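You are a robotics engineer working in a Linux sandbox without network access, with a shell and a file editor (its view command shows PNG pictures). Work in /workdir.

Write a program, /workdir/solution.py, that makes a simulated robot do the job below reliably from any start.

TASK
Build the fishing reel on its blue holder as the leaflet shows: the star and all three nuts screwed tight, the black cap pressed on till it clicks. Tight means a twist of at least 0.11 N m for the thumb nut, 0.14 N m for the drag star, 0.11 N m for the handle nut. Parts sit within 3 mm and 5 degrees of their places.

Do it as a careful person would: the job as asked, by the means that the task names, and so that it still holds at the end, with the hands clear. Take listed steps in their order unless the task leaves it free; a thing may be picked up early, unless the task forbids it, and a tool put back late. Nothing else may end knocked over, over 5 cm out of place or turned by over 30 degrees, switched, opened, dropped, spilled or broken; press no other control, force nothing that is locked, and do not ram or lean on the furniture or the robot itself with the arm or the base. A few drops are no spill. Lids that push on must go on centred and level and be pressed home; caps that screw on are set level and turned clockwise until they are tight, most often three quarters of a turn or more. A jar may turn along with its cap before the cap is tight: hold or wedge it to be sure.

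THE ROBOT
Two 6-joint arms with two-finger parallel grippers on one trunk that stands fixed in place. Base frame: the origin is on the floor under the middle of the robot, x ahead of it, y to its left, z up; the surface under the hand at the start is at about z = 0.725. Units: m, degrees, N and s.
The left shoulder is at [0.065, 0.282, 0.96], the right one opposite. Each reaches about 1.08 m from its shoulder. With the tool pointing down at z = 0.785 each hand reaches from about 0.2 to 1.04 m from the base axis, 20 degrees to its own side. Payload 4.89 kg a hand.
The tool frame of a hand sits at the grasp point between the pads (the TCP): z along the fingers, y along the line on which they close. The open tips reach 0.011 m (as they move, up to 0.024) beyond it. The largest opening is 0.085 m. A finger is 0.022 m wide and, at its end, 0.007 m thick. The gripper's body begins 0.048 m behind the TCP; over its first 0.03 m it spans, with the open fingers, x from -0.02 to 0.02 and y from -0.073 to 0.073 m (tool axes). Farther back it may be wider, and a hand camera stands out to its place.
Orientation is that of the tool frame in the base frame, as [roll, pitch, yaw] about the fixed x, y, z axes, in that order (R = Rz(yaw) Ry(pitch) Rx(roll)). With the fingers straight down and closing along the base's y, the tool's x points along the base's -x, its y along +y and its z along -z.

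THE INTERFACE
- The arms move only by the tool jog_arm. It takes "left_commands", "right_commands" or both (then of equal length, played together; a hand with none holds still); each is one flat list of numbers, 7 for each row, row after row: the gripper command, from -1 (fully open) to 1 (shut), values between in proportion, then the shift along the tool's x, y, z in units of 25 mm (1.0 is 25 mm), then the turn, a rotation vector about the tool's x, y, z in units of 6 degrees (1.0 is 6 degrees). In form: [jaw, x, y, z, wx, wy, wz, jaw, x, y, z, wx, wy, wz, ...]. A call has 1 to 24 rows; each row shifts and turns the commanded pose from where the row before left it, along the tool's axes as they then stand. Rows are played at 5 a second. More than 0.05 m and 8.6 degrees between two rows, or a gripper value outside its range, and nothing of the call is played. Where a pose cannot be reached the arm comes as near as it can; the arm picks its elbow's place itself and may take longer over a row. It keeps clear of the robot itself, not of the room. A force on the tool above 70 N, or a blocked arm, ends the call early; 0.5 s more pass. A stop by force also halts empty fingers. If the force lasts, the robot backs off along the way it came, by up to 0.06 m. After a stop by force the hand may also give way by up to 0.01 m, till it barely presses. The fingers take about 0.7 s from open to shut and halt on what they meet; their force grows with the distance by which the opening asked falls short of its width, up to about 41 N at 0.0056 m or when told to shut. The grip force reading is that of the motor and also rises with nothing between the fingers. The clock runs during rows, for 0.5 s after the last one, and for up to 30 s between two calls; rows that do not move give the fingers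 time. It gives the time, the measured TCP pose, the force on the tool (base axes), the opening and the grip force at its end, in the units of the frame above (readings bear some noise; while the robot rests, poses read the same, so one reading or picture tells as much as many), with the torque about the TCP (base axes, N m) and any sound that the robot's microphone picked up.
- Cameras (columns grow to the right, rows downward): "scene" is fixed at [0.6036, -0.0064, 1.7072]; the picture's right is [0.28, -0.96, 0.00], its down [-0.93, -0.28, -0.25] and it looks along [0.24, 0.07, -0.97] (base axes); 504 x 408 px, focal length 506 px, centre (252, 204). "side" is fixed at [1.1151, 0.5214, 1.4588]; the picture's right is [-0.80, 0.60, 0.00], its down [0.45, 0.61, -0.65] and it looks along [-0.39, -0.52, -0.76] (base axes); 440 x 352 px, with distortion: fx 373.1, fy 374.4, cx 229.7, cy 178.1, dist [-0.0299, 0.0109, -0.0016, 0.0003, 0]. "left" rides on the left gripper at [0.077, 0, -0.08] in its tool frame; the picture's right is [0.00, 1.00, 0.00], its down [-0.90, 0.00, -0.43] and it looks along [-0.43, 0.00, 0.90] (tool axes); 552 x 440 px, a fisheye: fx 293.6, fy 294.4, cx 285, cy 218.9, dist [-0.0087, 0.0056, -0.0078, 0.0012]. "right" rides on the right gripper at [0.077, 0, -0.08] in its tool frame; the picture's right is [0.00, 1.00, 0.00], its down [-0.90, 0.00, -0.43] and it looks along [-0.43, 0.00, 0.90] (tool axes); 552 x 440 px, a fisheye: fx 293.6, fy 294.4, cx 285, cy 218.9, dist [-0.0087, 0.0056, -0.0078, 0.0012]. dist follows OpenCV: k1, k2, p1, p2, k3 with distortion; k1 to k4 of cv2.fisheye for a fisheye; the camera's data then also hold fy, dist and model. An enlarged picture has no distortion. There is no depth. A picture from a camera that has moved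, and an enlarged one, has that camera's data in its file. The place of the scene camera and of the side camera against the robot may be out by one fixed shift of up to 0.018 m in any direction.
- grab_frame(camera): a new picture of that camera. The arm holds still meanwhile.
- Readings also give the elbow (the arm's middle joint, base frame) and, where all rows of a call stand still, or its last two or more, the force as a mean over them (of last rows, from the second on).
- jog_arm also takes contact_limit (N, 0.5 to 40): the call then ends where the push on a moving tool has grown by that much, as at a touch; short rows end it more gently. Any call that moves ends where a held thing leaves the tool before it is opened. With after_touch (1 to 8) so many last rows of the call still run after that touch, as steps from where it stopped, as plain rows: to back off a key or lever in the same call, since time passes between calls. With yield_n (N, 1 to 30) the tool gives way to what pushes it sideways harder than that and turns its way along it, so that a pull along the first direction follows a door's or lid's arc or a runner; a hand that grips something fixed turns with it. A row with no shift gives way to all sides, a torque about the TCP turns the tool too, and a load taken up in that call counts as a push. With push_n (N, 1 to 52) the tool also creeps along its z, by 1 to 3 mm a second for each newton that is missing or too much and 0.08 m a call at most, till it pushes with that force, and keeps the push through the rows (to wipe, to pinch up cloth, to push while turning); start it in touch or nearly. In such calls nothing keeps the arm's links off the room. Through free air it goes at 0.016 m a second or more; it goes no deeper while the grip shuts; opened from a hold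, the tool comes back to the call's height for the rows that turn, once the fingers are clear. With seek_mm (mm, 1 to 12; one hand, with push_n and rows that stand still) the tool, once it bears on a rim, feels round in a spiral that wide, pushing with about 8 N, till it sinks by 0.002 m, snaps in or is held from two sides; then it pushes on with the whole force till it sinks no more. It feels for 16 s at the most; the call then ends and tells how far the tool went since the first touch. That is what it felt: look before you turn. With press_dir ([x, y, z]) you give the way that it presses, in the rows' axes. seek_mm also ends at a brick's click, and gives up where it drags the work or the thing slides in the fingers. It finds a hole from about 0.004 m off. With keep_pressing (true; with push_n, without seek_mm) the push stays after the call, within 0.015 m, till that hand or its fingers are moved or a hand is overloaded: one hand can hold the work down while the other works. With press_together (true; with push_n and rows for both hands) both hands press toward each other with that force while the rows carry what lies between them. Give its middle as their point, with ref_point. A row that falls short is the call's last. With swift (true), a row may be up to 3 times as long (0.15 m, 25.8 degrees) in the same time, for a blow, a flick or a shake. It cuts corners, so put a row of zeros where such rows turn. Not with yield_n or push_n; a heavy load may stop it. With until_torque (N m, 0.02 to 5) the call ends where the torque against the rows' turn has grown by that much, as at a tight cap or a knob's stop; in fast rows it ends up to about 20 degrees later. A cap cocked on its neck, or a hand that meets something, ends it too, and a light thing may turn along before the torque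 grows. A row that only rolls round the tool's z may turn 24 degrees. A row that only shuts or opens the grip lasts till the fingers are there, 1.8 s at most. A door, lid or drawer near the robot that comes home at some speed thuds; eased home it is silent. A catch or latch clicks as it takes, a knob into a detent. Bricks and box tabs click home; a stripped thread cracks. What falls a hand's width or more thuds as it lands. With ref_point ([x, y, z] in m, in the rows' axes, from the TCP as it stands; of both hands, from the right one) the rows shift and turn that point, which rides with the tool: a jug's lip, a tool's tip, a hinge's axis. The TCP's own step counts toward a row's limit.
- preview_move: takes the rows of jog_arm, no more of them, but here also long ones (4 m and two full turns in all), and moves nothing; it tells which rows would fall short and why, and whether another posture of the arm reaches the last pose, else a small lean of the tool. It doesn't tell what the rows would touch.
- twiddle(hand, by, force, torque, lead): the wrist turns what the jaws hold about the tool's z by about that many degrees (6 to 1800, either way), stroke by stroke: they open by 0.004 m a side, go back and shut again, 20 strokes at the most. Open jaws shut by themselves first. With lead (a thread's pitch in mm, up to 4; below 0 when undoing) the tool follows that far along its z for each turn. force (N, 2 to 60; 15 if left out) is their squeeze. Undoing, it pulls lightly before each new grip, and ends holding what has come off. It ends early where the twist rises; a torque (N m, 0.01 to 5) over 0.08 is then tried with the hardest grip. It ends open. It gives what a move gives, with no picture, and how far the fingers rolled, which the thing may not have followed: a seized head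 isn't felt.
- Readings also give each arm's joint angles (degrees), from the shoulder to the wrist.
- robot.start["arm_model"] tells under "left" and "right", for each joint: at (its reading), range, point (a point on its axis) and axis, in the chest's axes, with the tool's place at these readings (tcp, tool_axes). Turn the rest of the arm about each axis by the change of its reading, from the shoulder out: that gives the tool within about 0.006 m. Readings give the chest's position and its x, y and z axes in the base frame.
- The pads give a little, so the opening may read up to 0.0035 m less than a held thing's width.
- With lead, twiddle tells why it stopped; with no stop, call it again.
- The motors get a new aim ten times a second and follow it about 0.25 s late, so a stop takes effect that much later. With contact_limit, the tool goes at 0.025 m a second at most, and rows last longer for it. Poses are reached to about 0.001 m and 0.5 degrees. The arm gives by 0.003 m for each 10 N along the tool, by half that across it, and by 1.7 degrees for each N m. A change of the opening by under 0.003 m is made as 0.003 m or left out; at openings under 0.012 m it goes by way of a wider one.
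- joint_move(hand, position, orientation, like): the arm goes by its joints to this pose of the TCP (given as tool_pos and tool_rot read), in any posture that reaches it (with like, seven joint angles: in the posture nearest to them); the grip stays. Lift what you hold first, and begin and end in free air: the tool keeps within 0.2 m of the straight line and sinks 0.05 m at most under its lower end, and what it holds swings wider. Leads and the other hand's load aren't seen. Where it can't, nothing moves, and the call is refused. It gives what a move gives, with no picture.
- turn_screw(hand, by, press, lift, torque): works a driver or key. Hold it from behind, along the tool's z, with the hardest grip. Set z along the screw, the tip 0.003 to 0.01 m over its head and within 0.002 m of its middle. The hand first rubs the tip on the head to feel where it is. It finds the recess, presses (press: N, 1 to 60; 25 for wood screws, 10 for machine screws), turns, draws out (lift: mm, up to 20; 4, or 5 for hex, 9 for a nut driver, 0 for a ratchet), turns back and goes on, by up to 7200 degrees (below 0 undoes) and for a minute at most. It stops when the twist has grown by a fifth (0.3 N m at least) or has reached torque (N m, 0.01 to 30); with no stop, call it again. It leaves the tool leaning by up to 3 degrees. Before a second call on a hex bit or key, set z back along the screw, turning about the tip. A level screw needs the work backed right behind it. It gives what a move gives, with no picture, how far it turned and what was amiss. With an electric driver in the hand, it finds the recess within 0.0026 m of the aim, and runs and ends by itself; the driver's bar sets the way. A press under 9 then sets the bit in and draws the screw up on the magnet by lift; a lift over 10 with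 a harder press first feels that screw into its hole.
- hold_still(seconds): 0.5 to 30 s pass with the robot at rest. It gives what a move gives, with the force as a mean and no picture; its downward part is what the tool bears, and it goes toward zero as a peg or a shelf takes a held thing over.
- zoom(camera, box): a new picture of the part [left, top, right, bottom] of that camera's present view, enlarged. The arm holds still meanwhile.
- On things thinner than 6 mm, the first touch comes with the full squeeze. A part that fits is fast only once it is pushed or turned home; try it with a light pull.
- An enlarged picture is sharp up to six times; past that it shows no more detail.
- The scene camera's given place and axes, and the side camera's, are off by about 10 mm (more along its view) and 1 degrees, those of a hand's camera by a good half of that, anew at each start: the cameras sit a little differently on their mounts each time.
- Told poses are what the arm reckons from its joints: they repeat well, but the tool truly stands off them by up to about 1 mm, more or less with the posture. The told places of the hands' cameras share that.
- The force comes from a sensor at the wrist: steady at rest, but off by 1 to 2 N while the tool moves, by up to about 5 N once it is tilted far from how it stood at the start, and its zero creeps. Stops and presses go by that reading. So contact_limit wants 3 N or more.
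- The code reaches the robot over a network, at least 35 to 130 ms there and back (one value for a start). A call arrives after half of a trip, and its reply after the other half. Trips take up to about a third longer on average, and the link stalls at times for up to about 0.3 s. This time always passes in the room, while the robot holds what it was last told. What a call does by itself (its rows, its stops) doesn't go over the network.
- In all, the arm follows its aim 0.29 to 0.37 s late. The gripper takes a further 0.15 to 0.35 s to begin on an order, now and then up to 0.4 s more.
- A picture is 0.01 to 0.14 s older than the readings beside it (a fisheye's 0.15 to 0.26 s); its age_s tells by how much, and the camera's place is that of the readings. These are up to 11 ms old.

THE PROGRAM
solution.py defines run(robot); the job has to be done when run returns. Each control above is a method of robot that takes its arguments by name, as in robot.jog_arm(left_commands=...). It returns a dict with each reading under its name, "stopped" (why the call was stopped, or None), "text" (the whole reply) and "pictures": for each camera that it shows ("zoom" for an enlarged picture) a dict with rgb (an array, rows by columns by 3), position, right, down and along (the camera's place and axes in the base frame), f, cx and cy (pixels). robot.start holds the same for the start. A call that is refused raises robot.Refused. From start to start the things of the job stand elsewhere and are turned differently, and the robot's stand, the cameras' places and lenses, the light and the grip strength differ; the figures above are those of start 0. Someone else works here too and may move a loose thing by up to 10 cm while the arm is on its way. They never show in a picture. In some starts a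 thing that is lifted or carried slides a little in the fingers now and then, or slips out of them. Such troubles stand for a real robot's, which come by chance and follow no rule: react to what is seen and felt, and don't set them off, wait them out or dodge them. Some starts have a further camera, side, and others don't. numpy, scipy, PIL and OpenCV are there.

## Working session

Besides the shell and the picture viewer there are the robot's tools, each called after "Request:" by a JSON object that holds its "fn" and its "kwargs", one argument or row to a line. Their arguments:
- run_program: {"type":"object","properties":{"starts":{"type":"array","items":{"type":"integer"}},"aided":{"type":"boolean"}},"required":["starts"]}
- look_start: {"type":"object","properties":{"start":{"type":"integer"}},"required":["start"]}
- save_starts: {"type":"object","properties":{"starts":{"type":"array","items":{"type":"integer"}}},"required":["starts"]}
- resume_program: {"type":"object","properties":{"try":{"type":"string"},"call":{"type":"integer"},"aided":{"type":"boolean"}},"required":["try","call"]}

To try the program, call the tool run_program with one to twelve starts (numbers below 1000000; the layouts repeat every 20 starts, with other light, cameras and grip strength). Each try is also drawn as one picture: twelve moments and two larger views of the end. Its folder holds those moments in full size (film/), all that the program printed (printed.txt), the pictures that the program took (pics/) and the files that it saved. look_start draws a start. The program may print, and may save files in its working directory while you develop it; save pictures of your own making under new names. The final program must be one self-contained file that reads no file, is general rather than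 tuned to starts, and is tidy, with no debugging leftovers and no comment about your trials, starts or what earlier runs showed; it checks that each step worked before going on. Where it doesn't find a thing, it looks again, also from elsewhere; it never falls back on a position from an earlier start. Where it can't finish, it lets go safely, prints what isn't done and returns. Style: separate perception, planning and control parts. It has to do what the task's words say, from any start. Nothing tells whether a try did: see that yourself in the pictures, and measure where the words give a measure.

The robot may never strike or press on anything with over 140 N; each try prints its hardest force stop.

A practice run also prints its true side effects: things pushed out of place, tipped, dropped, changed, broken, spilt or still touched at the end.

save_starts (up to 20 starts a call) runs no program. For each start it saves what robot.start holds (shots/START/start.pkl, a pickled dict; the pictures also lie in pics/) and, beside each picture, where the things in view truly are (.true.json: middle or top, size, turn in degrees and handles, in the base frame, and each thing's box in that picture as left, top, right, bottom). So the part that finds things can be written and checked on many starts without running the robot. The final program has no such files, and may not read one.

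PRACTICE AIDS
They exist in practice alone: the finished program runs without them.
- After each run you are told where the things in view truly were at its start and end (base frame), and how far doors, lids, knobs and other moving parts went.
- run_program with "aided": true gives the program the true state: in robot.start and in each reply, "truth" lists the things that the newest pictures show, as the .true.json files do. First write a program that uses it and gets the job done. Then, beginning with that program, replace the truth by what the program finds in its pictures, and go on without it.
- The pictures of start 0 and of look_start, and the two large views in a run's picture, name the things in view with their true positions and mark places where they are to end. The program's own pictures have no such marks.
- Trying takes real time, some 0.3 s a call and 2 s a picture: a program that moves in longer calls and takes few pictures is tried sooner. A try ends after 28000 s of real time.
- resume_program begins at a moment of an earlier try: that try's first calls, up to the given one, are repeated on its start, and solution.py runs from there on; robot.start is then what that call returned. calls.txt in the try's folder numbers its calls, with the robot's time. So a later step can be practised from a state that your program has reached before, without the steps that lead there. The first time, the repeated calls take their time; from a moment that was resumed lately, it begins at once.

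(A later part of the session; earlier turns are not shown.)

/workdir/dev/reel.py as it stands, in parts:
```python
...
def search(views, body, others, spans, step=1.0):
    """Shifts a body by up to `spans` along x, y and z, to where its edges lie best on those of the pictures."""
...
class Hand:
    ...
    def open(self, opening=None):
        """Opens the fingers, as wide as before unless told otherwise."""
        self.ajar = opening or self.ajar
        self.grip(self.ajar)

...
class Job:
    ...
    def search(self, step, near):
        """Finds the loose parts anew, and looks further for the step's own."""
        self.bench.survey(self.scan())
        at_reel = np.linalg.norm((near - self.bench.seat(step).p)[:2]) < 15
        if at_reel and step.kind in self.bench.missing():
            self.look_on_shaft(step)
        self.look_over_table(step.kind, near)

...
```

View /workdir/tmp/m.png

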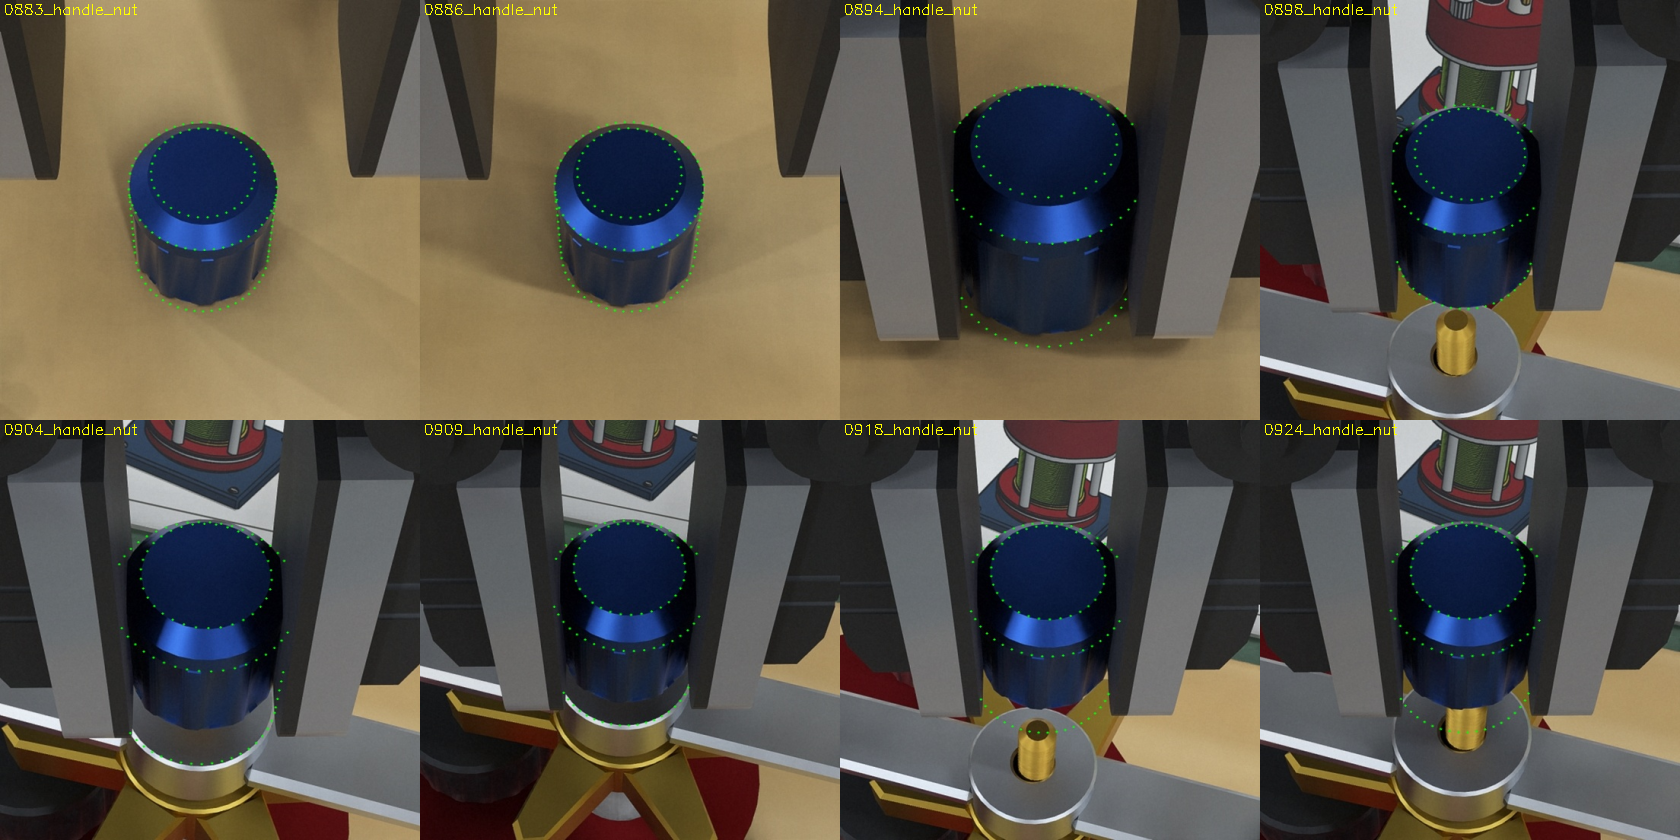

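```bash
cd /workdir; cat > dev/st1.py <<'E'
import re,sys,glob,numpy as np,collections
np.set_printoptions(suppress=True,precision=2,linewidth=200)
run=sys.argv[1]; rows=[]
for f in sorted(glob.glob(f'/workdir/runs/{run}_start*/log.txt')):
    s=f.split('start')[1].split('/')[0]
    for l in open(f):
        m=re.search(r'track (.*) views\[(.*?)\] s=(\S+) at \[(.*?)\] yaw (\S+) tilt (\S+) moved \[(.*?)\] (\S+) cpu \S+( ERR \[(.*?)\] (\S+))?',l)
        if m: rows.append((s,m[1],m[2],float(m[3]),np.array(m[4].split(),float),float(m[6]),np.array(m[7].split(),float),np.array(m[10].split(),float) if m[10] else None,float(m[11]) if m[10] else None))
for k in sorted({r[1] for r in rows}):
    for nv in (1,2):
        R=[r for r in rows if r[1]==k and len(r[2].split(','))==nv]; E=np.array([r[7] for r in R if r[7] is not None]).reshape(-1,3)
        if R: S=np.array([r[3] for r in R]); print(f'{k:14s} {nv}v n={len(R):3d} s p10/50 {np.percentile(S,10):.2f} {np.median(S):.2f}', *(('med',np.median(E,0),'mad',1.48*np.median(abs(E-np.median(E,0)),0)) if len(E) else ()))
print()
for r in rows:
    if r[7] is not None and (np.hypot(*r[7][:2])>1.8 or abs(r[7][2]+1.5)>2.2): print(r[0],r[1],r[2],r[3],'tilt',r[5],'moved',r[6],'ERR',r[7])
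E
python dev/st1.py 018 | cut -c1-170
```

```text
cap            1v n= 32 s p10/50 0.64 0.69 med [ 0.12  0.12 -1.14] mad [0.32 0.52 0.58]
cap            2v n=  8 s p10/50 0.69 0.72 med [-0.07 -0.15 -0.98] mad [0.38 0.32 0.57]
carbon washer  1v n= 72 s p10/50 0.62 0.71 med [-0.21  0.    0.19] mad [0.39 0.53 0.61]
carbon washer  2v n= 19 s p10/50 0.71 0.73 med [-0.11 -0.21  0.05] mad [0.28 0.18 0.44]
cover          1v n= 42 s p10/50 0.80 0.84 med [ 0.06 -0.03 -0.39] mad [0.36 0.57 0.95]
cover          2v n= 11 s p10/50 0.76 0.79 med [ 0.02 -0.34 -0.58] mad [0.34 0.31 0.84]
crank          1v n= 21 s p10/50 0.58 0.64 med [ 0.24  0.02 -0.74] mad [0.4  0.25 0.65]
crank          2v n=  6 s p10/50 0.64 0.67 med [ 0.07 -0.09 -0.65] mad [0.2  0.31 0.74]
gear           1v n= 37 s p10/50 0.83 0.87 med [-0.01 -0.18 -0.43] mad [0.41 0.53 0.41]
gear           2v n=  9 s p10/50 0.79 0.83 med [ 0.2  -0.12 -0.41] mad [0.49 0.16 0.56]
handle nut     1v n= 87 s p10/50 0.54 0.62
handle nut     2v n= 13 s p10/50 0.46 0.60
holder         2v n=189 s p10/50 0.79 0.83
pinion         1v n= 37 s p10/50 0.70 0.80 med [ 0.15 -0.26 -0.41] mad [0.38 0.31 0.55]
pinion         2v n= 10 s p10/50 0.60 0.79 med [ 0.08 -0.08 -0.3 ] mad [0.52 0.28 0.53]
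plate          1v n= 40 s p10/50 0.78 0.82 med [ 0.01  0.04 -0.24] mad [0.41 0.39 0.56]
plate          2v n= 10 s p10/50 0.80 0.84 med [-0.07  0.29 -0.2 ] mad [0.24 0.48 0.58]
ratchet        1v n= 36 s p10/50 0.70 0.78 med [ 0.15 -0.39 -0.41] mad [0.42 0.31 0.39]
ratchet        2v n=  9 s p10/50 0.70 0.76 med [ 0.06 -0.12 -0.37] mad [0.36 0.19 0.25]
sleeve         1v n= 36 s p10/50 0.62 0.74 med [ 0.08 -0.17 -0.39] mad [0.41 0.3  0.59]
sleeve         2v n=  9 s p10/50 0.80 0.83 med [-0.21 -0.18 -0.5 ] mad [0.44 0.18 0.47]
spool          1v n= 37 s p10/50 0.78 0.82 med [ 0.   -0.1  -0.38] mad [0.34 0.52 0.31]
spool          2v n= 10 s p10/50 0.76 0.78 med [-0.01 -0.2  -0.36] mad [0.21 0.23 0.21]
star           1v n= 68 s p10/50 0.66 0.71 med [ 0.11 -0.16 -1.23] mad [0.49 0.5  0.7 ]
star           2v n=  7 s p10/50 0.66 0.68 med [ 0.   -0.11 -1.01] mad [0.15 0.16 0.55]
steel washer   1v n= 72 s p10/50 0.83 0.86 med [ 0.04 -0.15 -0.25] mad [0.47 0.43 0.52]
steel washer   2v n= 18 s p10/50 0.83 0.86 med [ 0.05 -0.18 -0.16] mad [0.3  0.27 0.5 ]
thumb nut      1v n=249 s p10/50 0.75 0.80 med [ 0.46 -0.06  0.13] mad [0.49 0.34 0.58]
thumb nut      2v n= 24 s p10/50 0.43 0.76 med [ 0.04 -0.04 -0.09] mad [0.5  0.43 0.9 ]

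0 cover 443 0.86 tilt 0.5 moved [ 0.12  0.02 -0.12] ERR [0.35 0.39 0.84]
0 thumb nut 495, 498 0.76 tilt 0.1 moved [-0.05  0.12  0.73] ERR [-0.12  0.31  0.73]
0 thumb nut 505 0.71 tilt 0.1 moved [-0.24 -0.62 -0.  ] ERR [-0.36 -0.31  0.73]
0 thumb nut 591 0.77 tilt 0.1 moved [-0.18 -0.38 -0.8 ] ERR [ 0.65 -0.6   0.82]
0 thumb nut 662 0.83 tilt 0.1 moved [-0.17 -0.34 -0.35] ERR [ 0.47 -0.63  0.77]
0 thumb nut 702 0.82 tilt 0.0 moved [-0.03 -0.3  -0.26] ERR [ 0.72 -0.55  1.  ]
0 thumb nut 708 0.82 tilt 0.0 moved [ 0.48 -0.21 -0.19] ERR [0.84 0.21 0.81]
0 crank 880 0.64 tilt 0.4 moved [-0.08  0.05  0.04] ERR [0.02 0.4  1.13]
0 crank 886 0.6 tilt 0.4 moved [0.04 0.06 0.03] ERR [0.75 0.31 0.84]
10 thumb nut 73 0.38 tilt 0.8 moved [-8.26 -3.87 -1.94] ERR [-8.29 -4.03 -2.63]
10 carbon washer 288 0.73 tilt 0.1 moved [-0.01  0.06  0.07] ERR [-0.12 -0.16  0.77]
10 carbon washer 299 0.61 tilt 0.1 moved [ 0.59 -1.73 -2.42] ERR [ 0.87 -1.99 -0.85]
10 carbon washer 301 0.63 tilt 0.1 moved [-0.18  0.52  1.91] ERR [0.05 0.5  1.  ]
10 carbon washer 372 0.78 tilt 4.3 moved [-0.64  1.59  2.57] ERR [-0.59  1.34  1.17]
10 thumb nut 689 0.85 tilt 0.1 moved [-0.19 -0.48 -0.3 ] ERR [ 0.4  -0.06  0.84]
10 thumb nut 719 0.84 tilt 0.1 moved [-0.07 -0.26 -0.76] ERR [0.6  0.12 0.86]
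10 thumb nut 729 0.84 tilt 0.1 moved [-0.21 -0.49 -0.98] ERR [ 0.45 -0.02  0.88]
14 plate 121 0.77 tilt 0.5 moved [ 1.04 -0.21 -0.08] ERR [ 1.08 -0.01  1.96]
14 plate 127 0.83 tilt 0.4 moved [-0.4   0.29 -0.47] ERR [-0.13  0.03  1.46]
14 plate 132 0.83 tilt 0.5 moved [-0.35 -0.06 -0.3 ] ERR [0.21 0.23 0.89]
14 gear 244 0.89 tilt 7.0 moved [ 0.19 -0.26 -0.48] ERR [ 0.67 -0.91  2.19]
14 gear 251 0.88 tilt 7.1 moved [-0.06  0.07  0.03] ERR [1.02 0.37 1.51]
14 carbon washer 262, 265 0.77 tilt 0.2 moved [-0.22  0.11  0.89] ERR [0.69 0.51 0.9 ]
14 carbon washer 272 0.7 tilt 0.2 moved [-0.47 -0.37 -0.  ] ERR [0.22 0.14 0.9 ]
14 carbon washer 276 0.77 tilt 0.2 moved [-0.02  0.01  0.01] ERR [-0.09  0.87  1.11]
14 carbon washer 287 0.63 tilt 0.1 moved [ 0.03 -0.07 -0.03] ERR [0.56 0.62 1.68]
14 carbon washer 289 0.69 tilt 0.1 moved [0.19 0.53 1.11] ERR [0.84 1.23 0.79]
14 carbon washer 359 0.74 tilt 2.4 moved [  0.29  -0.45 -11.12] ERR [-0.68 -0.59  1.2 ]
14 carbon washer 361 0.82 tilt 3.4 moved [-1.78  1.76  2.08] ERR [-1.17  2.51  1.33]
14 steel washer 395 0.79 tilt 0.6 moved [ 0.19 -0.08  0.03] ERR [0.72 0.47 0.97]
14 cover 471 0.85 tilt 2.9 moved [ 0.01 -2.    0.08] ERR [ 0.29 -1.28  2.43]
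14 thumb nut 528 0.82 tilt 0.1 moved [ 0.03 -0.12 -0.36] ERR [ 0.87 -0.07  0.91]
14 thumb nut 538 0.84 tilt 0.1 moved [ 0.04 -0.14 -0.55] ERR [1.15 0.02 1.36]
14 thumb nut 548 0.83 tilt 0.1 moved [-0.21 -0.38 -0.54] ERR [1.04 0.02 0.83]
14 thumb nut 558 0.83 tilt 0.1 moved [-0.1  -0.19 -0.34] ERR [1.07 0.15 1.48]
14 thumb nut 568 0.81 tilt 0.1 moved [-0.01 -0.33 -1.15] ERR [1.1  0.13 1.33]
14 thumb nut 578 0.8 tilt 0.1 moved [ 0.05  0.03 -0.57] ERR [1.2  0.5  1.76]
14 thumb nut 593, 596 0.79 tilt 0.0 moved [0.16 0.05 0.79] ERR [0.96 0.16 0.78]
14 thumb nut 603 0.82 tilt 0.1 moved [-0.09  0.68  0.  ] ERR [ 0.87 -0.16  0.79]
14 thumb nut 607 0.79 tilt 0.3 moved [-0.06  0.02  0.05] ERR [ 0.24 -0.21  1.15]
14 thumb nut 613 0.8 tilt 0.2 moved [-1.67  0.16  1.69] ERR [-0.66  0.31  1.73]
14 thumb nut 618 0.79 tilt 0.3 moved [0.05 0.02 0.04] ERR [-0.58  0.34  1.96]
14 thumb nut 624 0.82 tilt 0.1 moved [ 0.04 -0.    0.02] ERR [-1.14  0.89  1.28]
14 thumb nut 639 0.78 tilt 0.0 moved [-1.15  0.61  1.62] ERR [-0.22  1.04  0.76]
14 thumb nut 660 0.75 tilt 0.0 moved [-0.72 -0.62 -0.3 ] ERR [0.47 0.73 1.19]
14 thumb nut 671 0.78 tilt 0.0 moved [-0.5  -0.09 -0.28] ERR [0.46 0.88 0.9 ]
14 thumb nut 742 0.77 tilt 0.0 moved [-0.58 -0.37 -0.29] ERR [ 0.27 -0.13  0.93]
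14 thumb nut 752 0.76 tilt 0.0 moved [-0.74 -0.5  -0.02] ERR [ 0.24 -0.28  0.91]
14 thumb nut 773 0.77 tilt 0.0 moved [-0.59 -0.34  0.26] ERR [ 0.32 -0.06  0.75]
14 thumb nut 815 0.78 tilt 0.0 moved [-0.85 -0.73 -0.09] ERR [1.13 0.59 1.15]
14 thumb nut 825 0.76 tilt 0.0 moved [-0.6  -0.3  -0.32] ERR [ 1.07 -0.1   0.83]
14 thumb nut 835 0.79 tilt 0.0 moved [-0.8  -0.64  0.12] ERR [ 1.1  -0.24  0.95]
14 thumb nut 896 0.76 tilt 0.0 moved [-1.03 -1.05 -0.62] ERR [ 1.02 -0.06  0.81]
14 thumb nut 966 0.74 tilt 0.0 moved [-0.74 -0.6  -0.52] ERR [1.1  0.01 0.95]
18 plate 136, 139 0.84 tilt 6.9 moved [-0.54 -0.32 -5.79] ERR [-4.51 -1.89  6.19]
18 plate 147 0.86 tilt 6.9 moved [-0.07 -0.05  0.02] ERR [-4.59 -1.94  6.21]
18 thumb nut 547, 549 0.4 tilt 0.0 moved [ 1.07 -0.81 -1.28] ERR [0.22 0.45 1.72]
18 thumb nut 572, 575 0.43 tilt 0.0 moved [ 1.61 -0.7  -1.81] ERR [0.79 0.57 1.19]
18 thumb nut 599, 602 0.43 tilt 0.0 moved [ 1.54 -0.94 -1.77] ERR [0.71 0.33 1.23]
18 thumb nut 626, 628 0.43 tilt 0.0 moved [ 1.54 -0.72 -1.93] ERR [0.72 0.54 1.07]
18 thumb nut 651, 653 0.43 tilt 0.0 moved [ 1.5  -0.84 -1.8 ] ERR [0.67 0.41 1.2 ]
18 thumb nut 677, 680 0.4 tilt 0.0 moved [ 1.06 -0.34 -1.59] ERR [0.25 0.9  1.4 ]
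4 cover 460 0.88 tilt 4.6 moved [-0.09 -2.92  0.23] ERR [-0.07 -2.23  3.12]
4 cover 466 0.85 tilt 1.8 moved [ 0.27  1.87 -0.04] ERR [ 0.35 -0.76  1.79]
4 thumb nut 683 0.82 tilt 0.1 moved [-0.4  -0.69 -0.19] ERR [ 0.72 -0.03  0.74]
4 cap 726 0.69 tilt 12.3 moved [ 0.38 -0.41  5.42] ERR [ 0.25 -1.68  1.72]
4 cap 740, 743 0.72 tilt 12.4 moved [ 0.1   0.22 -0.03] ERR [ 0.35 -1.45  1.69]
4 cap 751 0.72 tilt 12.5 moved [-0.12 -0.38 -0.05] ERR [ 0.23 -1.83  1.65]
6 thumb nut 561 0.84 tilt 0.1 moved [-0.1  -0.13 -0.49] ERR [ 0.84 -0.53  0.71]
6 thumb nut 675 0.86 tilt 0.1 moved [-0.06 -0.09 -0.23] ERR [1.15 0.06 0.78]
7 pinion 176, 179 0.08 tilt 0.0 moved [1.58 2.36 0.14] ERR [-52.47  13.22   0.13]
7 carbon washer 299 0.7 tilt 2.4 moved [-0.06 -0.22  0.29] ERR [ 0.02 -0.99  0.97]
7 carbon washer 372 0.69 tilt 10.2 moved [-1.62 -3.57  0.95] ERR [-1.17 -3.41  2.27]
7 carbon washer 374 0.82 tilt 3.0 moved [-0.67 -1.68  2.26] ERR [-0.35 -1.89  0.73]
7 thumb nut 580 0.77 tilt 0.1 moved [-0.16 -0.57 -0.25] ERR [ 1.07 -0.63  0.95]
7 thumb nut 590 0.75 tilt 0.1 moved [-0.14 -0.25 -0.85] ERR [ 1.21 -0.47  1.1 ]
7 thumb nut 598 0.76 tilt 0.0 moved [-0.25  0.01 -0.3 ] ERR [1.1  0.06 0.8 ]
8 carbon washer 347 0.82 tilt 3.7 moved [-0.23 -1.55  1.75] ERR [-1.5  -2.14 -0.32]
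8 cover 425, 428 0.77 tilt 15.4 moved [ 0.04  0.29 -1.03] ERR [-5.32 -0.54 10.48]
8 cover 436 0.8 tilt 15.4 moved [ 0.05 -0.13 -0.04] ERR [-5.27  0.33 10.45]
8 cover 482 0.89 tilt 6.9 moved [-0.13 -4.38  0.39] ERR [-0.31 -2.81  3.5 ]
8 thumb nut 547 0.82 tilt 0.0 moved [0.34 0.28 0.05] ERR [0.63 0.34 0.78]
8 thumb nut 557 0.81 tilt 0.1 moved [ 0.05 -0.22 -0.92] ERR [0.56 0.4  0.86]
9 carbon washer 269 0.6 tilt 0.4 moved [ 0.02 -0.11  0.11] ERR [-0.07  0.61  1.  ]
9 carbon washer 344 0.81 tilt 3.3 moved [-1.12  1.1   2.3 ] ERR [-0.92  0.86  0.76]
```

```bash
cd /workdir; for s in 3 18 9; do echo "== $s"; grep -n -B7 -A3 'nothing is between' runs/018_start$s/log.txt | cut -c1-260; done
```

```text
== 3
74-  70 t114 +6s r jog1 p[774.7 16.0 786.3] r[-179.9 0.2 -159.7] F[0.9 0.7 0.3] T[-0.12 0.08 0.04] w55.3 g39 
75-  71 zoom right
76-     track spool views[71] s=0.80 at [774.92  15.97 736.13] yaw 0.5 tilt 0.2 moved [-0.02 -0.1  -0.01] 0.1 cpu 0.1 ERR [-0.08  0.97 -0.87] 170.5
77-## take spool right lean 0 cost 0.3 drop 0.0 grasp err [-0.04  0.05  0.36] 0.2
78-  72 t116 +3s r jog2 p[774.6 16.0 803.4] r[-179.9 0.2 -159.7] F[0.4 0.3 -1.8] T[-0.03 0.06 0.0] w55.3 g40 
79-  73 t118 +5s r jog9 p[788.0 -85.5 913.4] r[179.9 0.0 -177.4] F[0.3 0.7 0.4] T[-0.11 0.05 0.01] w0.0 g0  heard: thud stopped in row 8 (right hand): the held thing left the tool; the commanded pose is now the measured one
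80-  74 t120 +3s r jog3 p[788.1 -85.4 913.4] r[-180.0 0.1 -177.4] F[-0.1 0.8 0.3] T[-0.11 -0.01 0.0] w0.0 g30 
81:## Step 1, spool: nothing is between the fingers
82-  75 t121 +2s r jog1 p[788.1 -85.4 913.3] r[-180.0 0.1 -177.4] F[0.2 0.8 0.2] T[-0.12 0.03 0.01] w65.2 g0 
83-  76 t122 +1s r jog1 p[788.4 -85.6 923.5] r[179.9 0.1 -177.4] F[0.2 0.9 0.3] T[-0.12 0.02 0.01] w65.2 g0 
84-  77 t126 +3s r jog15 p[429.6 -429.7 1000.0] r[179.9 0.1 179.8] F[0.8 0.5 -0.3] T[-0.06 0.1 0.01] w65.2 g0 
== 18
122- 109 t154 +4s l jog1 p[850.1 220.3 806.8] r[-180.0 0.0 174.5] F[-0.5 0.1 0.3] T[-0.02 -0.07 0.02] w9.9 g43 
123- 110 zoom left
124-     track plate views[110] s=0.87 at [849.84 244.21 746.76] yaw -0.2 tilt 0.1 moved [-0.11 -0.3  -0.03] 0.1 cpu 0.1 ERR [-0.16 -0.29 -0.24] -0.2
125-## take plate left lean 0 cost 0.1 drop 0.0 grasp err [ 0.42  0.12 -0.59] 0.3
126- 111 t156 +3s l jog2 p[849.9 220.5 825.0] r[-180.0 0.0 174.5] F[-0.1 -0.2 -1.2] T[0.02 -0.02 0.0] w9.9 g43 
127- 112 t160 +11s l jog16 p[791.7 -23.3 926.8] r[179.1 0.5 174.6] F[1.7 5.2 0.7] T[0.31 -0.2 0.04] w4.7 g40 
128- 113 t161 +6s l jog3 p[791.7 -23.3 926.8] r[179.1 0.5 174.6] F[1.3 5.1 0.8] T[0.27 -0.23 0.04] w4.7 g40 
129:## Step 2, plate: nothing is between the fingers
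130- 114 t162 +6s l jog1 p[791.4 -23.9 926.7] r[179.0 0.7 174.7] F[-0.1 0.3 -0.4] T[-0.06 -0.01 -0.02] w18.7 g0  heard: thud
131- 115 t163 +2s l jog1 p[790.7 -25.2 936.2] r[179.7 0.3 174.7] F[-0.2 0.3 -0.3] T[-0.05 -0.02 0.0] w18.7 g0 
132- 116 t168 +3s l jog17 p[429.6 430.1 996.8] r[-179.5 0.0 179.9] F[-0.2 -0.2 -0.1] T[0.02 -0.02 0.01] w18.7 g0 
--
633- 519 t705 +2s l jog1 p[677.2 -87.1 763.3] r[179.6 -0.2 149.8] F[0.0 0.2 0.2] T[-0.03 0.01 0.0] w15.1 g43 
634- 520 zoom left
635-     track thumb nut views[520] s=0.81 at [677.58 -87.28 736.5 ] yaw -0.3 tilt 0.1 moved [-0.01  0.08  0.03] 0.1 cpu 0.1 ERR [-0.42 -0.28 -0.5 ] 0.7
636-## take thumb nut left lean 0 cost 0.3 drop 0.0 grasp err [-0.44  0.18 -0.26] 0.5
637- 521 t706 +2s l jog2 p[677.1 -87.2 781.5] r[179.6 -0.2 149.8] F[0.2 -0.1 0.0] T[0.03 0.03 0.0] w15.1 g43 
638- 522 t708 +4s l jog10 p[708.1 -51.1 880.3] r[-180.0 -0.1 153.3] F[0.3 -0.4 0.3] T[0.04 0.03 -0.02] w0.0 g35  stopped in row 6 (left hand): the held thing left the tool; the commanded pose is now the measured one
639- 523 t710 +1s l jog3 p[708.0 -51.1 879.9] r[179.9 -0.2 153.3] F[-0.2 -0.4 0.4] T[0.04 -0.02 -0.01] w0.0 g35 
640:## Step 12, thumb nut: nothing is between the fingers
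641- 524 t711 +1s l jog1 p[708.0 -51.1 879.9] r[179.9 -0.2 153.3] F[0.0 -0.3 0.1] T[0.04 0.01 0.0] w24.7 g0 
642- 525 t712 +1s l jog1 p[708.0 -51.1 890.3] r[179.9 -0.2 153.3] F[0.2 0.2 0.4] T[-0.03 0.02 -0.01] w24.7 g0 
643- 526 t716 +4s l jog17 p[428.8 429.5 999.0] r[179.9 0.0 179.9] F[0.6 0.2 0.0] T[-0.02 0.08 -0.01] w24.7 g0 
== 9
1032- 847 t1227 +7s r jog1 p[771.0 -264.1 762.0] r[-179.8 0.0 158.4] F[0.3 0.2 0.3] T[-0.02 0.04 0.02] w17.5 g41 
1033- 848 zoom right
1034-     track crank views[848] s=0.66 at [ 771.38 -264.08  736.52] yaw 78.8 tilt 0.2 moved [ 0.56  0.53 -0.04] 0.1 cpu 0.1 ERR [ 0.38  0.92 -0.48] -0.2
1035-## take crank right lean 0 cost 0.6 drop 3.9 grasp err [-0.16  0.29  0.08] 0.4
1036- 849 t1229 +5s r jog2 p[771.0 -264.2 780.2] r[-179.8 0.0 158.4] F[0.4 -0.2 -0.3] T[0.02 0.06 -0.01] w17.5 g41 
1037- 850 t1231 +5s r jog17 p[780.8 -131.8 820.8] r[-179.8 -0.1 -146.4] F[-0.2 -0.1 -0.3] T[0.01 -0.03 -0.01] w0.0 g29  stopped in row 9 (right hand): the held thing left the tool; the commanded pose is now the measured one
1038- 851 t1232 +1s r jog3 p[780.8 -131.7 820.9] r[-179.9 -0.1 -146.4] F[0.0 0.1 -0.3] T[-0.01 0.02 0.0] w0.0 g29 
1039:## Step 16, crank: nothing is between the fingers
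1040- 852 t1234 +1s r jog1 p[780.8 -131.7 820.9] r[-179.9 -0.1 -146.4] F[-0.2 -0.1 -0.3] T[0.0 -0.01 0.0] w26.8 g0 
1041- 853 t1235 +1s r jog1 p[780.8 -131.6 831.2] r[-179.9 -0.1 -146.4] F[-0.2 0.0 0.0] T[0.0 -0.01 0.0] w26.8 g0 
1042- 854 t1238 +3s r jog15 p[430.4 -429.9 999.2] r[-179.8 0.1 -179.8] F[0.2 0.1 -0.2] T[-0.02 0.05 0.01] w26.8 g0 
```

```bash
cd /workdir; for s in 0 10 14 18 4 6 7 8 9; do echo -n "$s: "; grep 'track holder' runs/018_start$s/log.txt | sed -E 's/.* at \[([^]]*)\].*/\1/' | awk '{printf "%.1f ", $3}'; echo; done; for s in 0 6 8 ; do echo -n "$s: "; grep 'track holder' runs/018_start$s/log.txt | sed -E 's/.* at \[([^]]*)\] yaw (\S+).*/\1 \2/' | awk '{printf "(%.1f %.1f %.1f) ", $1,$2,$4}'; echo; done
```

```text
0: 736.3 736.2 736.1 736.2 736.2 735.9 735.9 736.0 735.7 735.8 736.6 736.9 736.0 735.8 735.9 736.6 736.7 736.8 737.0 736.4 
10: 736.5 736.4 736.2 736.0 736.2 736.1 735.8 736.0 736.0 735.7 735.9 735.3 735.6 735.8 735.5 735.8 735.4 735.2 735.8 735.2 735.3 735.8 735.9 736.2 736.4 736.9 737.0 
14: 737.3 737.1 736.8 736.8 737.0 736.7 736.9 736.6 736.5 736.7 736.4 736.3 736.5 736.4 736.1 
18: 736.0 736.3 736.1 735.7 735.8 735.6 735.4 735.6 735.5 735.7 735.8 735.4 735.6 735.0 735.3 735.1 735.0 735.1 735.0 
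4: 736.0 735.7 735.5 735.5 735.5 735.5 735.3 735.3 735.3 735.4 736.2 735.3 735.1 734.8 735.2 735.3 735.2 735.1 735.5 735.8 735.3 735.0 734.8 734.9 735.0 
6: 736.2 735.8 735.7 735.8 735.6 735.5 735.7 735.8 735.8 735.7 735.1 735.1 735.3 735.0 735.4 734.9 734.7 734.7 734.7 734.7 734.8 734.6 734.6 
7: 736.4 735.8 735.8 736.0 736.0 735.8 735.9 736.2 735.9 735.7 735.5 735.8 735.6 735.4 735.5 735.4 735.2 735.8 736.1 
8: 736.8 736.4 735.3 735.1 735.8 735.6 735.2 735.3 735.1 735.1 735.1 735.0 735.5 735.0 735.0 734.8 734.8 734.6 734.6 735.0 734.9 
9: 736.3 736.4 736.1 736.2 735.9 735.9 735.9 735.9 736.0 736.0 735.8 735.8 735.5 735.5 735.7 735.3 735.4 735.3 736.0 
0: (839.8 49.8 -0.3) (839.9 49.8 -0.3) (839.9 49.7 -0.3) (840.0 50.0 -0.3) (840.0 49.9 -0.3) (840.0 49.7 -0.2) (839.9 49.7 -0.3) (839.8 49.8 -0.3) (840.0 49.9 -0.3) (839.7 49.9 -0.3) (840.0 50.4 0.0) (839.9 50.4 0.1) (839.7 49.6 -0.3) (839.6 50.2 -0.4) (839.6 50.1 -0.3) (839.8 50.4 -0.1) (839.8 50.1 -0.1) (839.5 50.3 -0.2) (839.9 50.4 -1.1) (839.9 49.8 -1.4) 
6: (790.6 -0.4 -0.1) (790.9 -0.5 -0.1) (790.7 -0.5 -0.1) (790.9 -0.4 -0.0) (790.9 -0.5 -0.0) (791.1 -0.5 -0.0) (790.9 -0.6 -0.0) (790.9 -0.5 -0.0) (790.9 -0.4 -0.0) (790.9 -0.6 -0.0) (789.9 -0.4 -0.0) (790.6 -0.3 -0.0) (790.9 -0.3 -0.1) (790.5 -0.3 -0.1) (791.3 -0.4 -0.4) (790.5 -0.5 -0.3) (790.5 -0.7 -0.4) (790.4 -0.8 -0.4) (790.5 -0.5 -0.7) (790.5 -0.7 -0.7) (790.5 -0.3 -0.4) (790.0 -0.3 0.3) (790.8 -0.4 -0.1) 
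8: (839.9 -49.6 -0.0) (839.9 -49.9 0.0) (839.6 -50.4 -0.2) (839.9 -50.4 -0.1) (839.9 -49.8 0.0) (840.0 -50.7 -0.2) (839.8 -50.6 -0.3) (839.9 -50.4 -0.2) (840.0 -50.7 -0.3) (840.0 -50.7 -0.2) (839.8 -50.3 -0.1) (839.0 -50.8 -0.2) (839.4 -49.9 -0.1) (839.5 -50.2 -0.5) (840.0 -50.5 -0.8) (839.7 -51.0 -0.5) (840.0 -51.1 -0.6) (839.8 -50.8 -0.6) (840.1 -50.6 -1.4) (840.2 -50.7 -1.3) (839.9 -50.5 -1.2) 
```

```bash
cd /workdir; cat src/40_survey.py; cat src/10_solids.py
```

```text
def top_view(view, image, corner, size, step=1.0):
    """An image of a view as laid on the level of a pose; rows run along the pose's x and columns along its y."""
    cells = np.float32(rectangle(0, 100, 0, 100))
    onto = cv2.getPerspectiveTransform(np.float32(view.project(corner(at_height(step * cells, 0.0)))), cells[:, ::-1].copy())
    return cv2.warpPerspective(image, onto, size[::-1])


def find_holder(view, around, span):
    """The holder's rough place: a red disc in a blue square."""
    rgb, valid = (top_view(view, image, placed(*(around[:2] - span), BOARD_Z + 18), (int(span),) * 2, 2.0)
                  for image in (view.rgb, view.valid))
    valid = valid > 0
    r, g, b = np.moveaxis(np.log(np.float32(rgb) + 8), -1, 0)
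    radius = 2.0 * np.hypot(*np.mgrid[-32:33, -32:33])
    red, blue = (np.maximum(0, cv2.filter2D(valid * (tint - np.median(tint[valid])), -1, area / area.sum())) for tint, area in
                 ((r - g, radius < 38), (b - (r + g) / 2, (radius > 42) & (radius < 56))))
    score = red * blue
    return placed(*(around[:2] - span + 2.0 * np.array(np.unravel_index(score.argmax(), score.shape))), BOARD_Z)


def fit_holder(view, rough):
    """The holder's pose as one view has it, starting from a rough place."""
    body = Body(HOLDER, rough)
    body = search([view], body, [], (18, 18, 24), 3.0)[1]
    body = search([view], body, [], (3, 3, 5), 0.7)[1]
    for slack in (2.0, 0.9):
        support, body = refine([view], body, [], (10, 10, 10, 1.5, 1.5, 3.0), slack=slack)
    return support, body.pose


def fit_camera(view, board):
    """The true pose of a camera that looks down on the whole board."""
    rough = Body(Shape(BOARD.blocks + NEST.blocks + HOLDER.blocks[:3]), find_holder(view, board.pose.p, 120.0))
    fits = [search([view], rough.at(rough.pose @ placed(yaw=yaw)), [], (15, 15, 42), 3.0) for yaw in np.arange(-2, 2.1, 0.5)]
    body = max(fits, key=lambda fit: fit[0])[1]
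    for slack in (4.0, 2.0, 0.9):
        support, body = refine([view], body, [], (20, 20, 20, 1.0, 1.0, 2.0), slack=slack)
    return support, board.pose @ body.pose.inverse() @ view.camera


def silhouette(view, bodies, margin=0.0):
    """The pixels that some bodies cover."""
    mask = np.zeros(view.valid.shape, np.uint8)
    for body in bodies:
        for b in body.shape.blocks:
            corners = body.pose(np.r_[at_height(b.outline, b.low), at_height(b.outline, b.high)])
            outline = cv2.convexHull(np.int32(np.clip(view.project(corners), -9999, 9999)))
            cv2.fillConvexPoly(mask, outline, 1)
            if margin:
                cv2.polylines(mask, [outline], True, 1, min(200, 1 + int(2 * margin * view.scale(body.middle))))
    return mask > 0


def resting_poses(kind, fallen):
    """The ways in which a part can lie on a level top, at all headings."""
    shape, period = SHAPES[kind], PERIODS.get(kind)
    level, poses = Relief(np.zeros((1, 1))), [Pose()]
    sideways = [turn((1, 0, 0), 88.0) @ turn(UP, a) for a in np.arange(0, period or 1, 45.0)]
    for R in [turn((1, 0, 0), 178.0), *sideways] if fallen else []:
        pose = dropped(Body(shape, Pose(R)), level).pose
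        if all(np.linalg.norm(pose.R[2] - other.R[2]) > 0.3 for other in poses):
            poses.append(pose)
    step = np.clip(220 / shape.radius, 5.0, 15.0)
    return [placed(yaw=yaw) @ pose for pose in poses
            for yaw in np.arange(0, (period or 1) if pose.tilt < 3 or pose.tilt > 177 else 360, step)]


class Survey:
    """Searches one view of the table, by colour first and then by edges."""

    def __init__(self, view, board):
        self.view, self.board = view, board
        self.scale = view.f / np.linalg.norm(view.camera.p - view.on_level(view.centre, BOARD_Z))
        self.tones = np.log(cv2.GaussianBlur(np.float32(view.rgb), (0, 0), 1.0) + 6)
        wood = silhouette(view, [board]) & ~silhouette(view, view.hand) & (view.valid > 0)
        r, g, b = np.moveaxis(self.tones - np.median(self.tones[wood], 0), -1, 0)
        self.paint, least = np.zeros_like(view.valid), np.full_like(g, np.inf)
        for number, (u, v, w) in enumerate(PAINTS.values()):
            miss = (r - g - u) ** 2 + (b - g - v) ** 2 + 0.09 * (g - w) ** 2
            self.paint[miss < least], least = number, np.minimum(miss, least)
        self.plain = (self.paint < 2) & (least < 0.04) & (view.valid > 0)

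    def tint(self, shares):
        return np.float32([shares.get(name, 0.0) for name in PAINTS])[self.paint] * self.view.valid

    def clutter(self, bodies):
        """The cells of a relief that other things take up around the board, or that are out of sight."""
        free = self.plain | silhouette(self.view, [self.board, *bodies], 2.0)
        taken = 1 - top_view(self.view, np.uint8(free), placed(*Relief.ORIGIN, TABLE_Z), Relief.SIZE)
        for operation, size in ((cv2.MORPH_OPEN, 5), (cv2.MORPH_CLOSE, 9), (cv2.MORPH_OPEN, 17)):
            taken = cv2.morphologyEx(taken, operation, np.ones((size, size)))
        return taken > 0

    def pegs(self, bodies):
        """Small things that stand on the board."""
        free = silhouette(self.view, [self.board]) & ~silhouette(self.view, bodies, 1.0) & (self.view.valid > 0)
        free = cv2.erode(np.float32(free), np.ones((5, 5)))
        warmth = free * (self.tones @ np.float32([2, -1, -1]))
        fine, coarse = (cv2.GaussianBlur(warmth, (0, 0), mm * self.scale) / (cv2.GaussianBlur(free, (0, 0), mm * self.scale) + 1e-3)
                        for mm in (1.1, 5.0))
        contrast = (fine - coarse) * cv2.erode(free, np.ones((3, 3)))
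        peaks = (contrast == cv2.dilate(contrast, np.ones((int(9 * self.scale),) * 2))) & (contrast > 0.15)
        return [Body(PEG, placed(*p[:2], BOARD_Z)) for p in self.view.on_level(np.argwhere(peaks)[:, ::-1], BOARD_Z + 6)]

    def large_things(self):
        """The pixels of whatever is wider than any part."""
        taken = cv2.resize(np.uint8(~self.plain), None, fx=0.25 / self.scale, fy=0.25 / self.scale, interpolation=cv2.INTER_AREA)
        taken = cv2.morphologyEx(taken, cv2.MORPH_CLOSE, disc(1))
        taken = cv2.dilate(cv2.erode(taken, disc(13), borderValue=1), disc(14))
        return cv2.resize(taken, self.plain.shape[::-1], interpolation=cv2.INTER_NEAREST) > 0

    def spots(self, tint, radius, count):
        """The pixels at which patches of a colour and of about a radius stand out most."""
        shrink = min(1.0, 6 / (radius * self.scale))
        small = cv2.resize(tint, None, fx=shrink, fy=shrink, interpolation=cv2.INTER_AREA)
        score = cv2.GaussianBlur(small, (0, 0), 3.5) - 1.5 * cv2.GaussianBlur(small, (0, 0), 8.0)
        peaks = np.argwhere((score == cv2.dilate(score, np.ones((7, 7)))) & (score > 0.015))
        return (peaks[np.argsort(-score[tuple(peaks.T)])[:count], ::-1] + 0.5) / shrink - 0.5

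    def likeness(self, body, tint, covered):
        """How well a body's outline holds a patch of its colour, with nothing but board and table around it."""
        inside, rim, around = (silhouette(self.view, [body], margin) & ~covered & (self.view.valid > 0) for margin in (0, 1, 4))
        around &= ~rim
        return tint[inside].sum() / (inside.sum() + 40) - 0.6 * (~self.plain[around]).sum() / (around.sum() + 40)

    def fit_at(self, kind, pixel, poses, ground, others):
        """The fits of a part around a pixel."""
        shape, view, fits = SHAPES[kind], self.view, []
        perch = PERCHES.get(kind, 0.0)
        level = min(BOARD_Z, ground.under(view.on_level(pixel, BOARD_Z + shape.centre[2]))[0])
        span, step = 0.9 * shape.radius, max(0.8, shape.radius / 18)
        for pose in poses:
            centre = pose(shape.centre)
            body = Body(shape, pose.shifted(view.on_level(pixel, level + centre[2])[0] - centre))
            fits.append(search([view], body, others, (span, span, 0), step))
        for _, body in sorted(fits, key=lambda fit: -fit[0])[:3]:
            lying = [body] + [dropped(body, ground, bias) for bias in 4 * FACES[:36:9]]
            for i, body in enumerate(lying):
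                if all(angle_between(body.pose, other.pose) > 2 for other in lying[:i]):
                    if body.pose.tilt < 1 and body.pose.p[2] > BOARD_Z - 1:
                        body = body.at(body.pose.raised(perch))
                    body = search([view], body, others, (7, 7, 0), 0.8)[1]
                    yield refine([view], body, others, (3, 3, 0.2, 0.3, 0.3, 5), slack=1.5)

    def find(self, kinds, ground, others, fallen):
        """Parts of the given kinds, one for each entry where it is seen."""
        missing, found = list(kinds), []
        poses = {kind: resting_poses(kind, fallen) for kind in set(kinds)}
        aside = self.large_things()
        for least in (0.45, 0.36, 0.28):
            known = others + [part.body for part in found]
            covered, fits = silhouette(self.view, known + self.view.hand, 0.8), []
            for kind in set(missing):
                tint, radius = self.tint(COLOURS[kind]) * ~covered, np.ptp(SHAPES[kind].corners[:, 1]) / 2
                for pixel in self.spots(tint * ~aside, radius, 8 if radius < 20 else 5):
                    near = [b for b in known if np.linalg.norm(self.view.project(b.middle) - pixel) < 140 * self.scale]
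                    for support, body in self.fit_at(kind, pixel, poses[kind], ground, near):
                        fits.append((support * self.likeness(body, tint, covered) - 0.04 * (body.pose.tilt > 30), kind, body))
            for score, kind, body in sorted(fits, key=lambda fit: -fit[0]):
                if score > least and kind in missing and covered[silhouette(self.view, [body])].mean() < 0.6:
                    missing.remove(kind)
                    found.append(Part(kind, body))
                    covered |= silhouette(self.view, [body])
        return found


def circle(radius, x=0.0, y=0.0):
    a = np.linspace(0, 2 * np.pi, 72, endpoint=False)
    return np.c_[x + radius * np.cos(a), y + radius * np.sin(a)]


def rectangle(x0, x1, y0, y1):
    return np.array([(x0, y0), (x1, y0), (x1, y1), (x0, y1)], float)


def hull(*outlines):
    points = np.concatenate(outlines)
    return points[ConvexHull(points).vertices]


def along_outline(outline, step):
    """Evenly spaced points of a closed outline, and its direction at each."""
    sides = np.roll(outline, -1, 0) - outline
    lengths = np.linalg.norm(sides, axis=1)
    ends = np.cumsum(lengths)
    count = max(16, int(ends[-1] / step))
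    at = (np.arange(count) + 0.5) * ends[-1] / count
    i = np.searchsorted(ends, at)
    directions = sides[i] / lengths[i, None]
    return outline[i] + directions * (at - ends[i] + lengths[i])[:, None], directions


def at_height(points, z):
    return np.c_[points, np.full(len(points), z)]


FACES = np.r_[at_height(circle(1.0)[::2], 0.0), [UP, -UP]]


@dataclass
class Block:
    """A convex prism; `shows` names those of its edges that can be relied on in a picture."""
    outline: np.ndarray
    low: float
    high: float
    shows: str = "top bottom sides"
    bevel: float = 0.0


class Shape:
    """A rigid thing made of blocks.  A hole is (x, y, radius, z of its mouth, 1 up or -1 down, bevel)."""

    def __init__(self, blocks, holes=()):
        self.blocks = blocks
        layers = [at_height(b.outline, z) for b in blocks for z in (b.low, b.high)]
        self.corners = np.concatenate(layers)
        self.middle = (self.corners.min(0) + self.corners.max(0)) / 2
        self.radius = np.linalg.norm(self.corners - self.middle, axis=1).max()
        self.height = self.corners[:, 2].max()
        self.limits = [np.maximum(a @ FACES.T, b @ FACES.T).max(0) for a, b in zip(layers[::2], layers[1::2])]
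        self.step = np.clip(self.radius / 14, 1.0, 2.0)
        rims = [(b.outline, z, up, 1, b.bevel) for b in blocks
                for name, z, up in (("top", b.high, 1), ("bottom", b.low, -1)) if name in b.shows]
        rims += [(circle(r, x, y)[::-1], z, up, 0, bevel) for x, y, r, z, up, bevel in holes]
        rows = [np.zeros((0, 8))]
        for outline, z, up, walled, bevel in rims:
            points, directions = along_outline(outline, self.step)
            inward = directions[:, ::-1] * (-1, 1)
            for inset, drop in {(bevel, 0.0), (0.0, bevel)}:
                rows.append(np.c_[at_height(points + inset * inward, z - up * drop), at_height(directions, 0.0),
                                  np.tile((up, walled), (len(points), 1))])
        self.rims = np.concatenate(rows)

    @cached_property
    def centre(self):
        """The centre of mass."""
        volumes = [ConvexHull(b.outline).volume * (b.high - b.low) for b in self.blocks]
        return np.average([(*b.outline.mean(0), (b.low + b.high) / 2) for b in self.blocks], 0, volumes)

    @cached_property
    def skin(self):
        """Points all over the surface, closer together on small blocks."""
        points = []
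        for b in self.blocks:
            centre = b.outline.mean(0)
            size = np.linalg.norm(b.outline - centre, axis=1).max()
            step = np.clip(size / 7, 3.0, 7.0)
            wall = np.r_[along_outline(b.outline, step)[0], b.outline[::1 + len(b.outline) // 12]]
            points += [at_height(wall, z) for z in np.linspace(b.low, b.high, 2 + int((b.high - b.low) / step))]
            for share in np.arange(1, size / step) * step / size:
                face = along_outline(centre + share * (b.outline - centre), step)[0]
                points += [at_height(face, b.low), at_height(face, b.high)]
        return np.concatenate(points)

    def edges(self, eye):
        """Points and directions of the edges that face an eye, all in the shape's own frame."""
        points, directions, up, walled = self.rims[:, :3], self.rims[:, 3:6], self.rims[:, 6], self.rims[:, 7]
        sight = eye - points
        seen = (sight[:, 2] * up > 0) | (walled * np.sum(np.cross(directions, UP) * sight, 1) > 0)
        points, directions = [points[seen]], [directions[seen]]
        for b in self.blocks:
            if "sides" in b.shows:
                sides, sight = np.roll(b.outline, -1, 0) - b.outline, eye[:2] - b.outline
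                facing = sides[:, 1] * sight[:, 0] > sides[:, 0] * sight[:, 1]
                heights = np.arange(b.low + 1.0, b.high - 0.9, self.step * 1.5)
                for corner in b.outline[facing != np.roll(facing, 1)]:
                    points.append(np.c_[np.tile(corner, (len(heights), 1)), heights])
                    directions.append(np.tile(UP, (len(heights), 1)))
        return np.concatenate(points), np.concatenate(directions)

    def reach_of_rays(self, starts, ends, grown):
        """How far along each ray (0 to 1) the shape, grown by a margin, is last left; -1 if it is missed."""
        far = np.full(len(starts), -1.0)
        rays = ends - starts
        nearest = np.clip(np.sum((self.middle - starts) * rays, 1) / np.sum(rays * rays, 1), 0, 1)
        close = np.linalg.norm(starts + nearest[:, None] * rays - self.middle, axis=1) < self.radius + 2 * abs(grown)
        if close.any():
            offset, slope = starts[close] @ FACES.T - grown, rays[close] @ FACES.T
            slope[np.abs(slope) < 1e-9] = 1e-9
            for limits in self.limits:
                t = (limits - offset) / slope
                enter, leave = np.where(slope < 0, t, 0).max(1), np.where(slope > 0, t, 1).min(1)
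                far[close] = np.maximum(far[close], np.where(enter < leave, leave, -1))
        return far


@dataclass(eq=False)
class Body:
    """A shape somewhere in the base frame."""
    shape: Shape
    pose: Pose

    def at(self, pose):
        return Body(self.shape, pose)

    @property
    def middle(self):
        return self.pose(self.shape.middle)

    @property
    def corners(self):
        return self.pose(self.shape.corners)

    @cached_property
    def relief(self):
        """The corner of a millimetre grid under the body, and the body's heights on that grid, with a margin."""
        low, high = np.floor(self.corners.min(0) - 3), np.ceil(self.corners.max(0) + 3)
        x, y = np.mgrid[low[0]:high[0], low[1]:high[1]]
        cells, inverse = np.c_[x.ravel(), y.ravel()], self.pose.inverse()
        far = self.shape.reach_of_rays(inverse(at_height(cells, low[2])), inverse(at_height(cells, high[2])), 1.2)
        return low[:2].astype(int), np.where(far < 0, 0, low[2] + far * (high[2] - low[2])).reshape(x.shape)

    def hides(self, points, eye, grown):
        inverse = self.pose.inverse()
        return self.shape.reach_of_rays(inverse(points), inverse(eye), grown) > 0


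def disc(radius):
    return cv2.getStructuringElement(cv2.MORPH_ELLIPSE, (2 * radius + 1,) * 2)


class Relief:
    """The height of everything on the table, on a millimetre grid."""
    ORIGIN, SIZE = np.array([200, -750]), (1100, 1500)

    def __init__(self, heights):
        self.heights, self.wider = heights, {}

    def with_bodies(self, bodies):
        heights = self.heights.copy()
        for body in bodies:
            corner, patch = body.relief
            i, j = corner - self.ORIGIN
            window = heights[i:i + patch.shape[0], j:j + patch.shape[1]]
            np.maximum(window, patch, out=window)
        return Relief(heights)

    def widened(self, by):
        if by not in self.wider:
            self.wider[by] = Relief(cv2.dilate(self.heights, disc(by)))
        return self.wider[by]

    def under(self, points):
        cells = np.clip(np.rint(points[..., :2] - self.ORIGIN), 0, np.subtract(self.heights.shape, 1)).astype(int)
        return self.heights[cells[..., 0], cells[..., 1]]

    def gap(self, points):
        """How far points could sink before one of them touches."""
        return float(np.min(points[:, 2] - self.under(points)))


def dropped(body, ground, bias=(0.0, 0.0, 0.0)):
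    """A body let down on a relief and tipped until it rests; `bias` shifts its centre of mass."""
    for _ in range(12):
        centre, points = body.pose(body.shape.centre) + bias, body.pose(body.shape.skin)
        x, y, _ = (points - centre).T
        rise, *tip = linprog([1, 0, 0], np.c_[-np.ones_like(x), -y, x], points[:, 2] - ground.under(points),
                             bounds=[(None, None), (-0.1, 0.1), (-0.1, 0.1)]).x
        if np.hypot(*tip) < 0.004:
            break
        body = body.at(body.pose.swung(centre, np.degrees(np.hypot(*tip)), (*tip, 0.0)).raised(rise))
    return body.at(body.pose.raised(-ground.gap(body.pose(body.shape.skin))))
```

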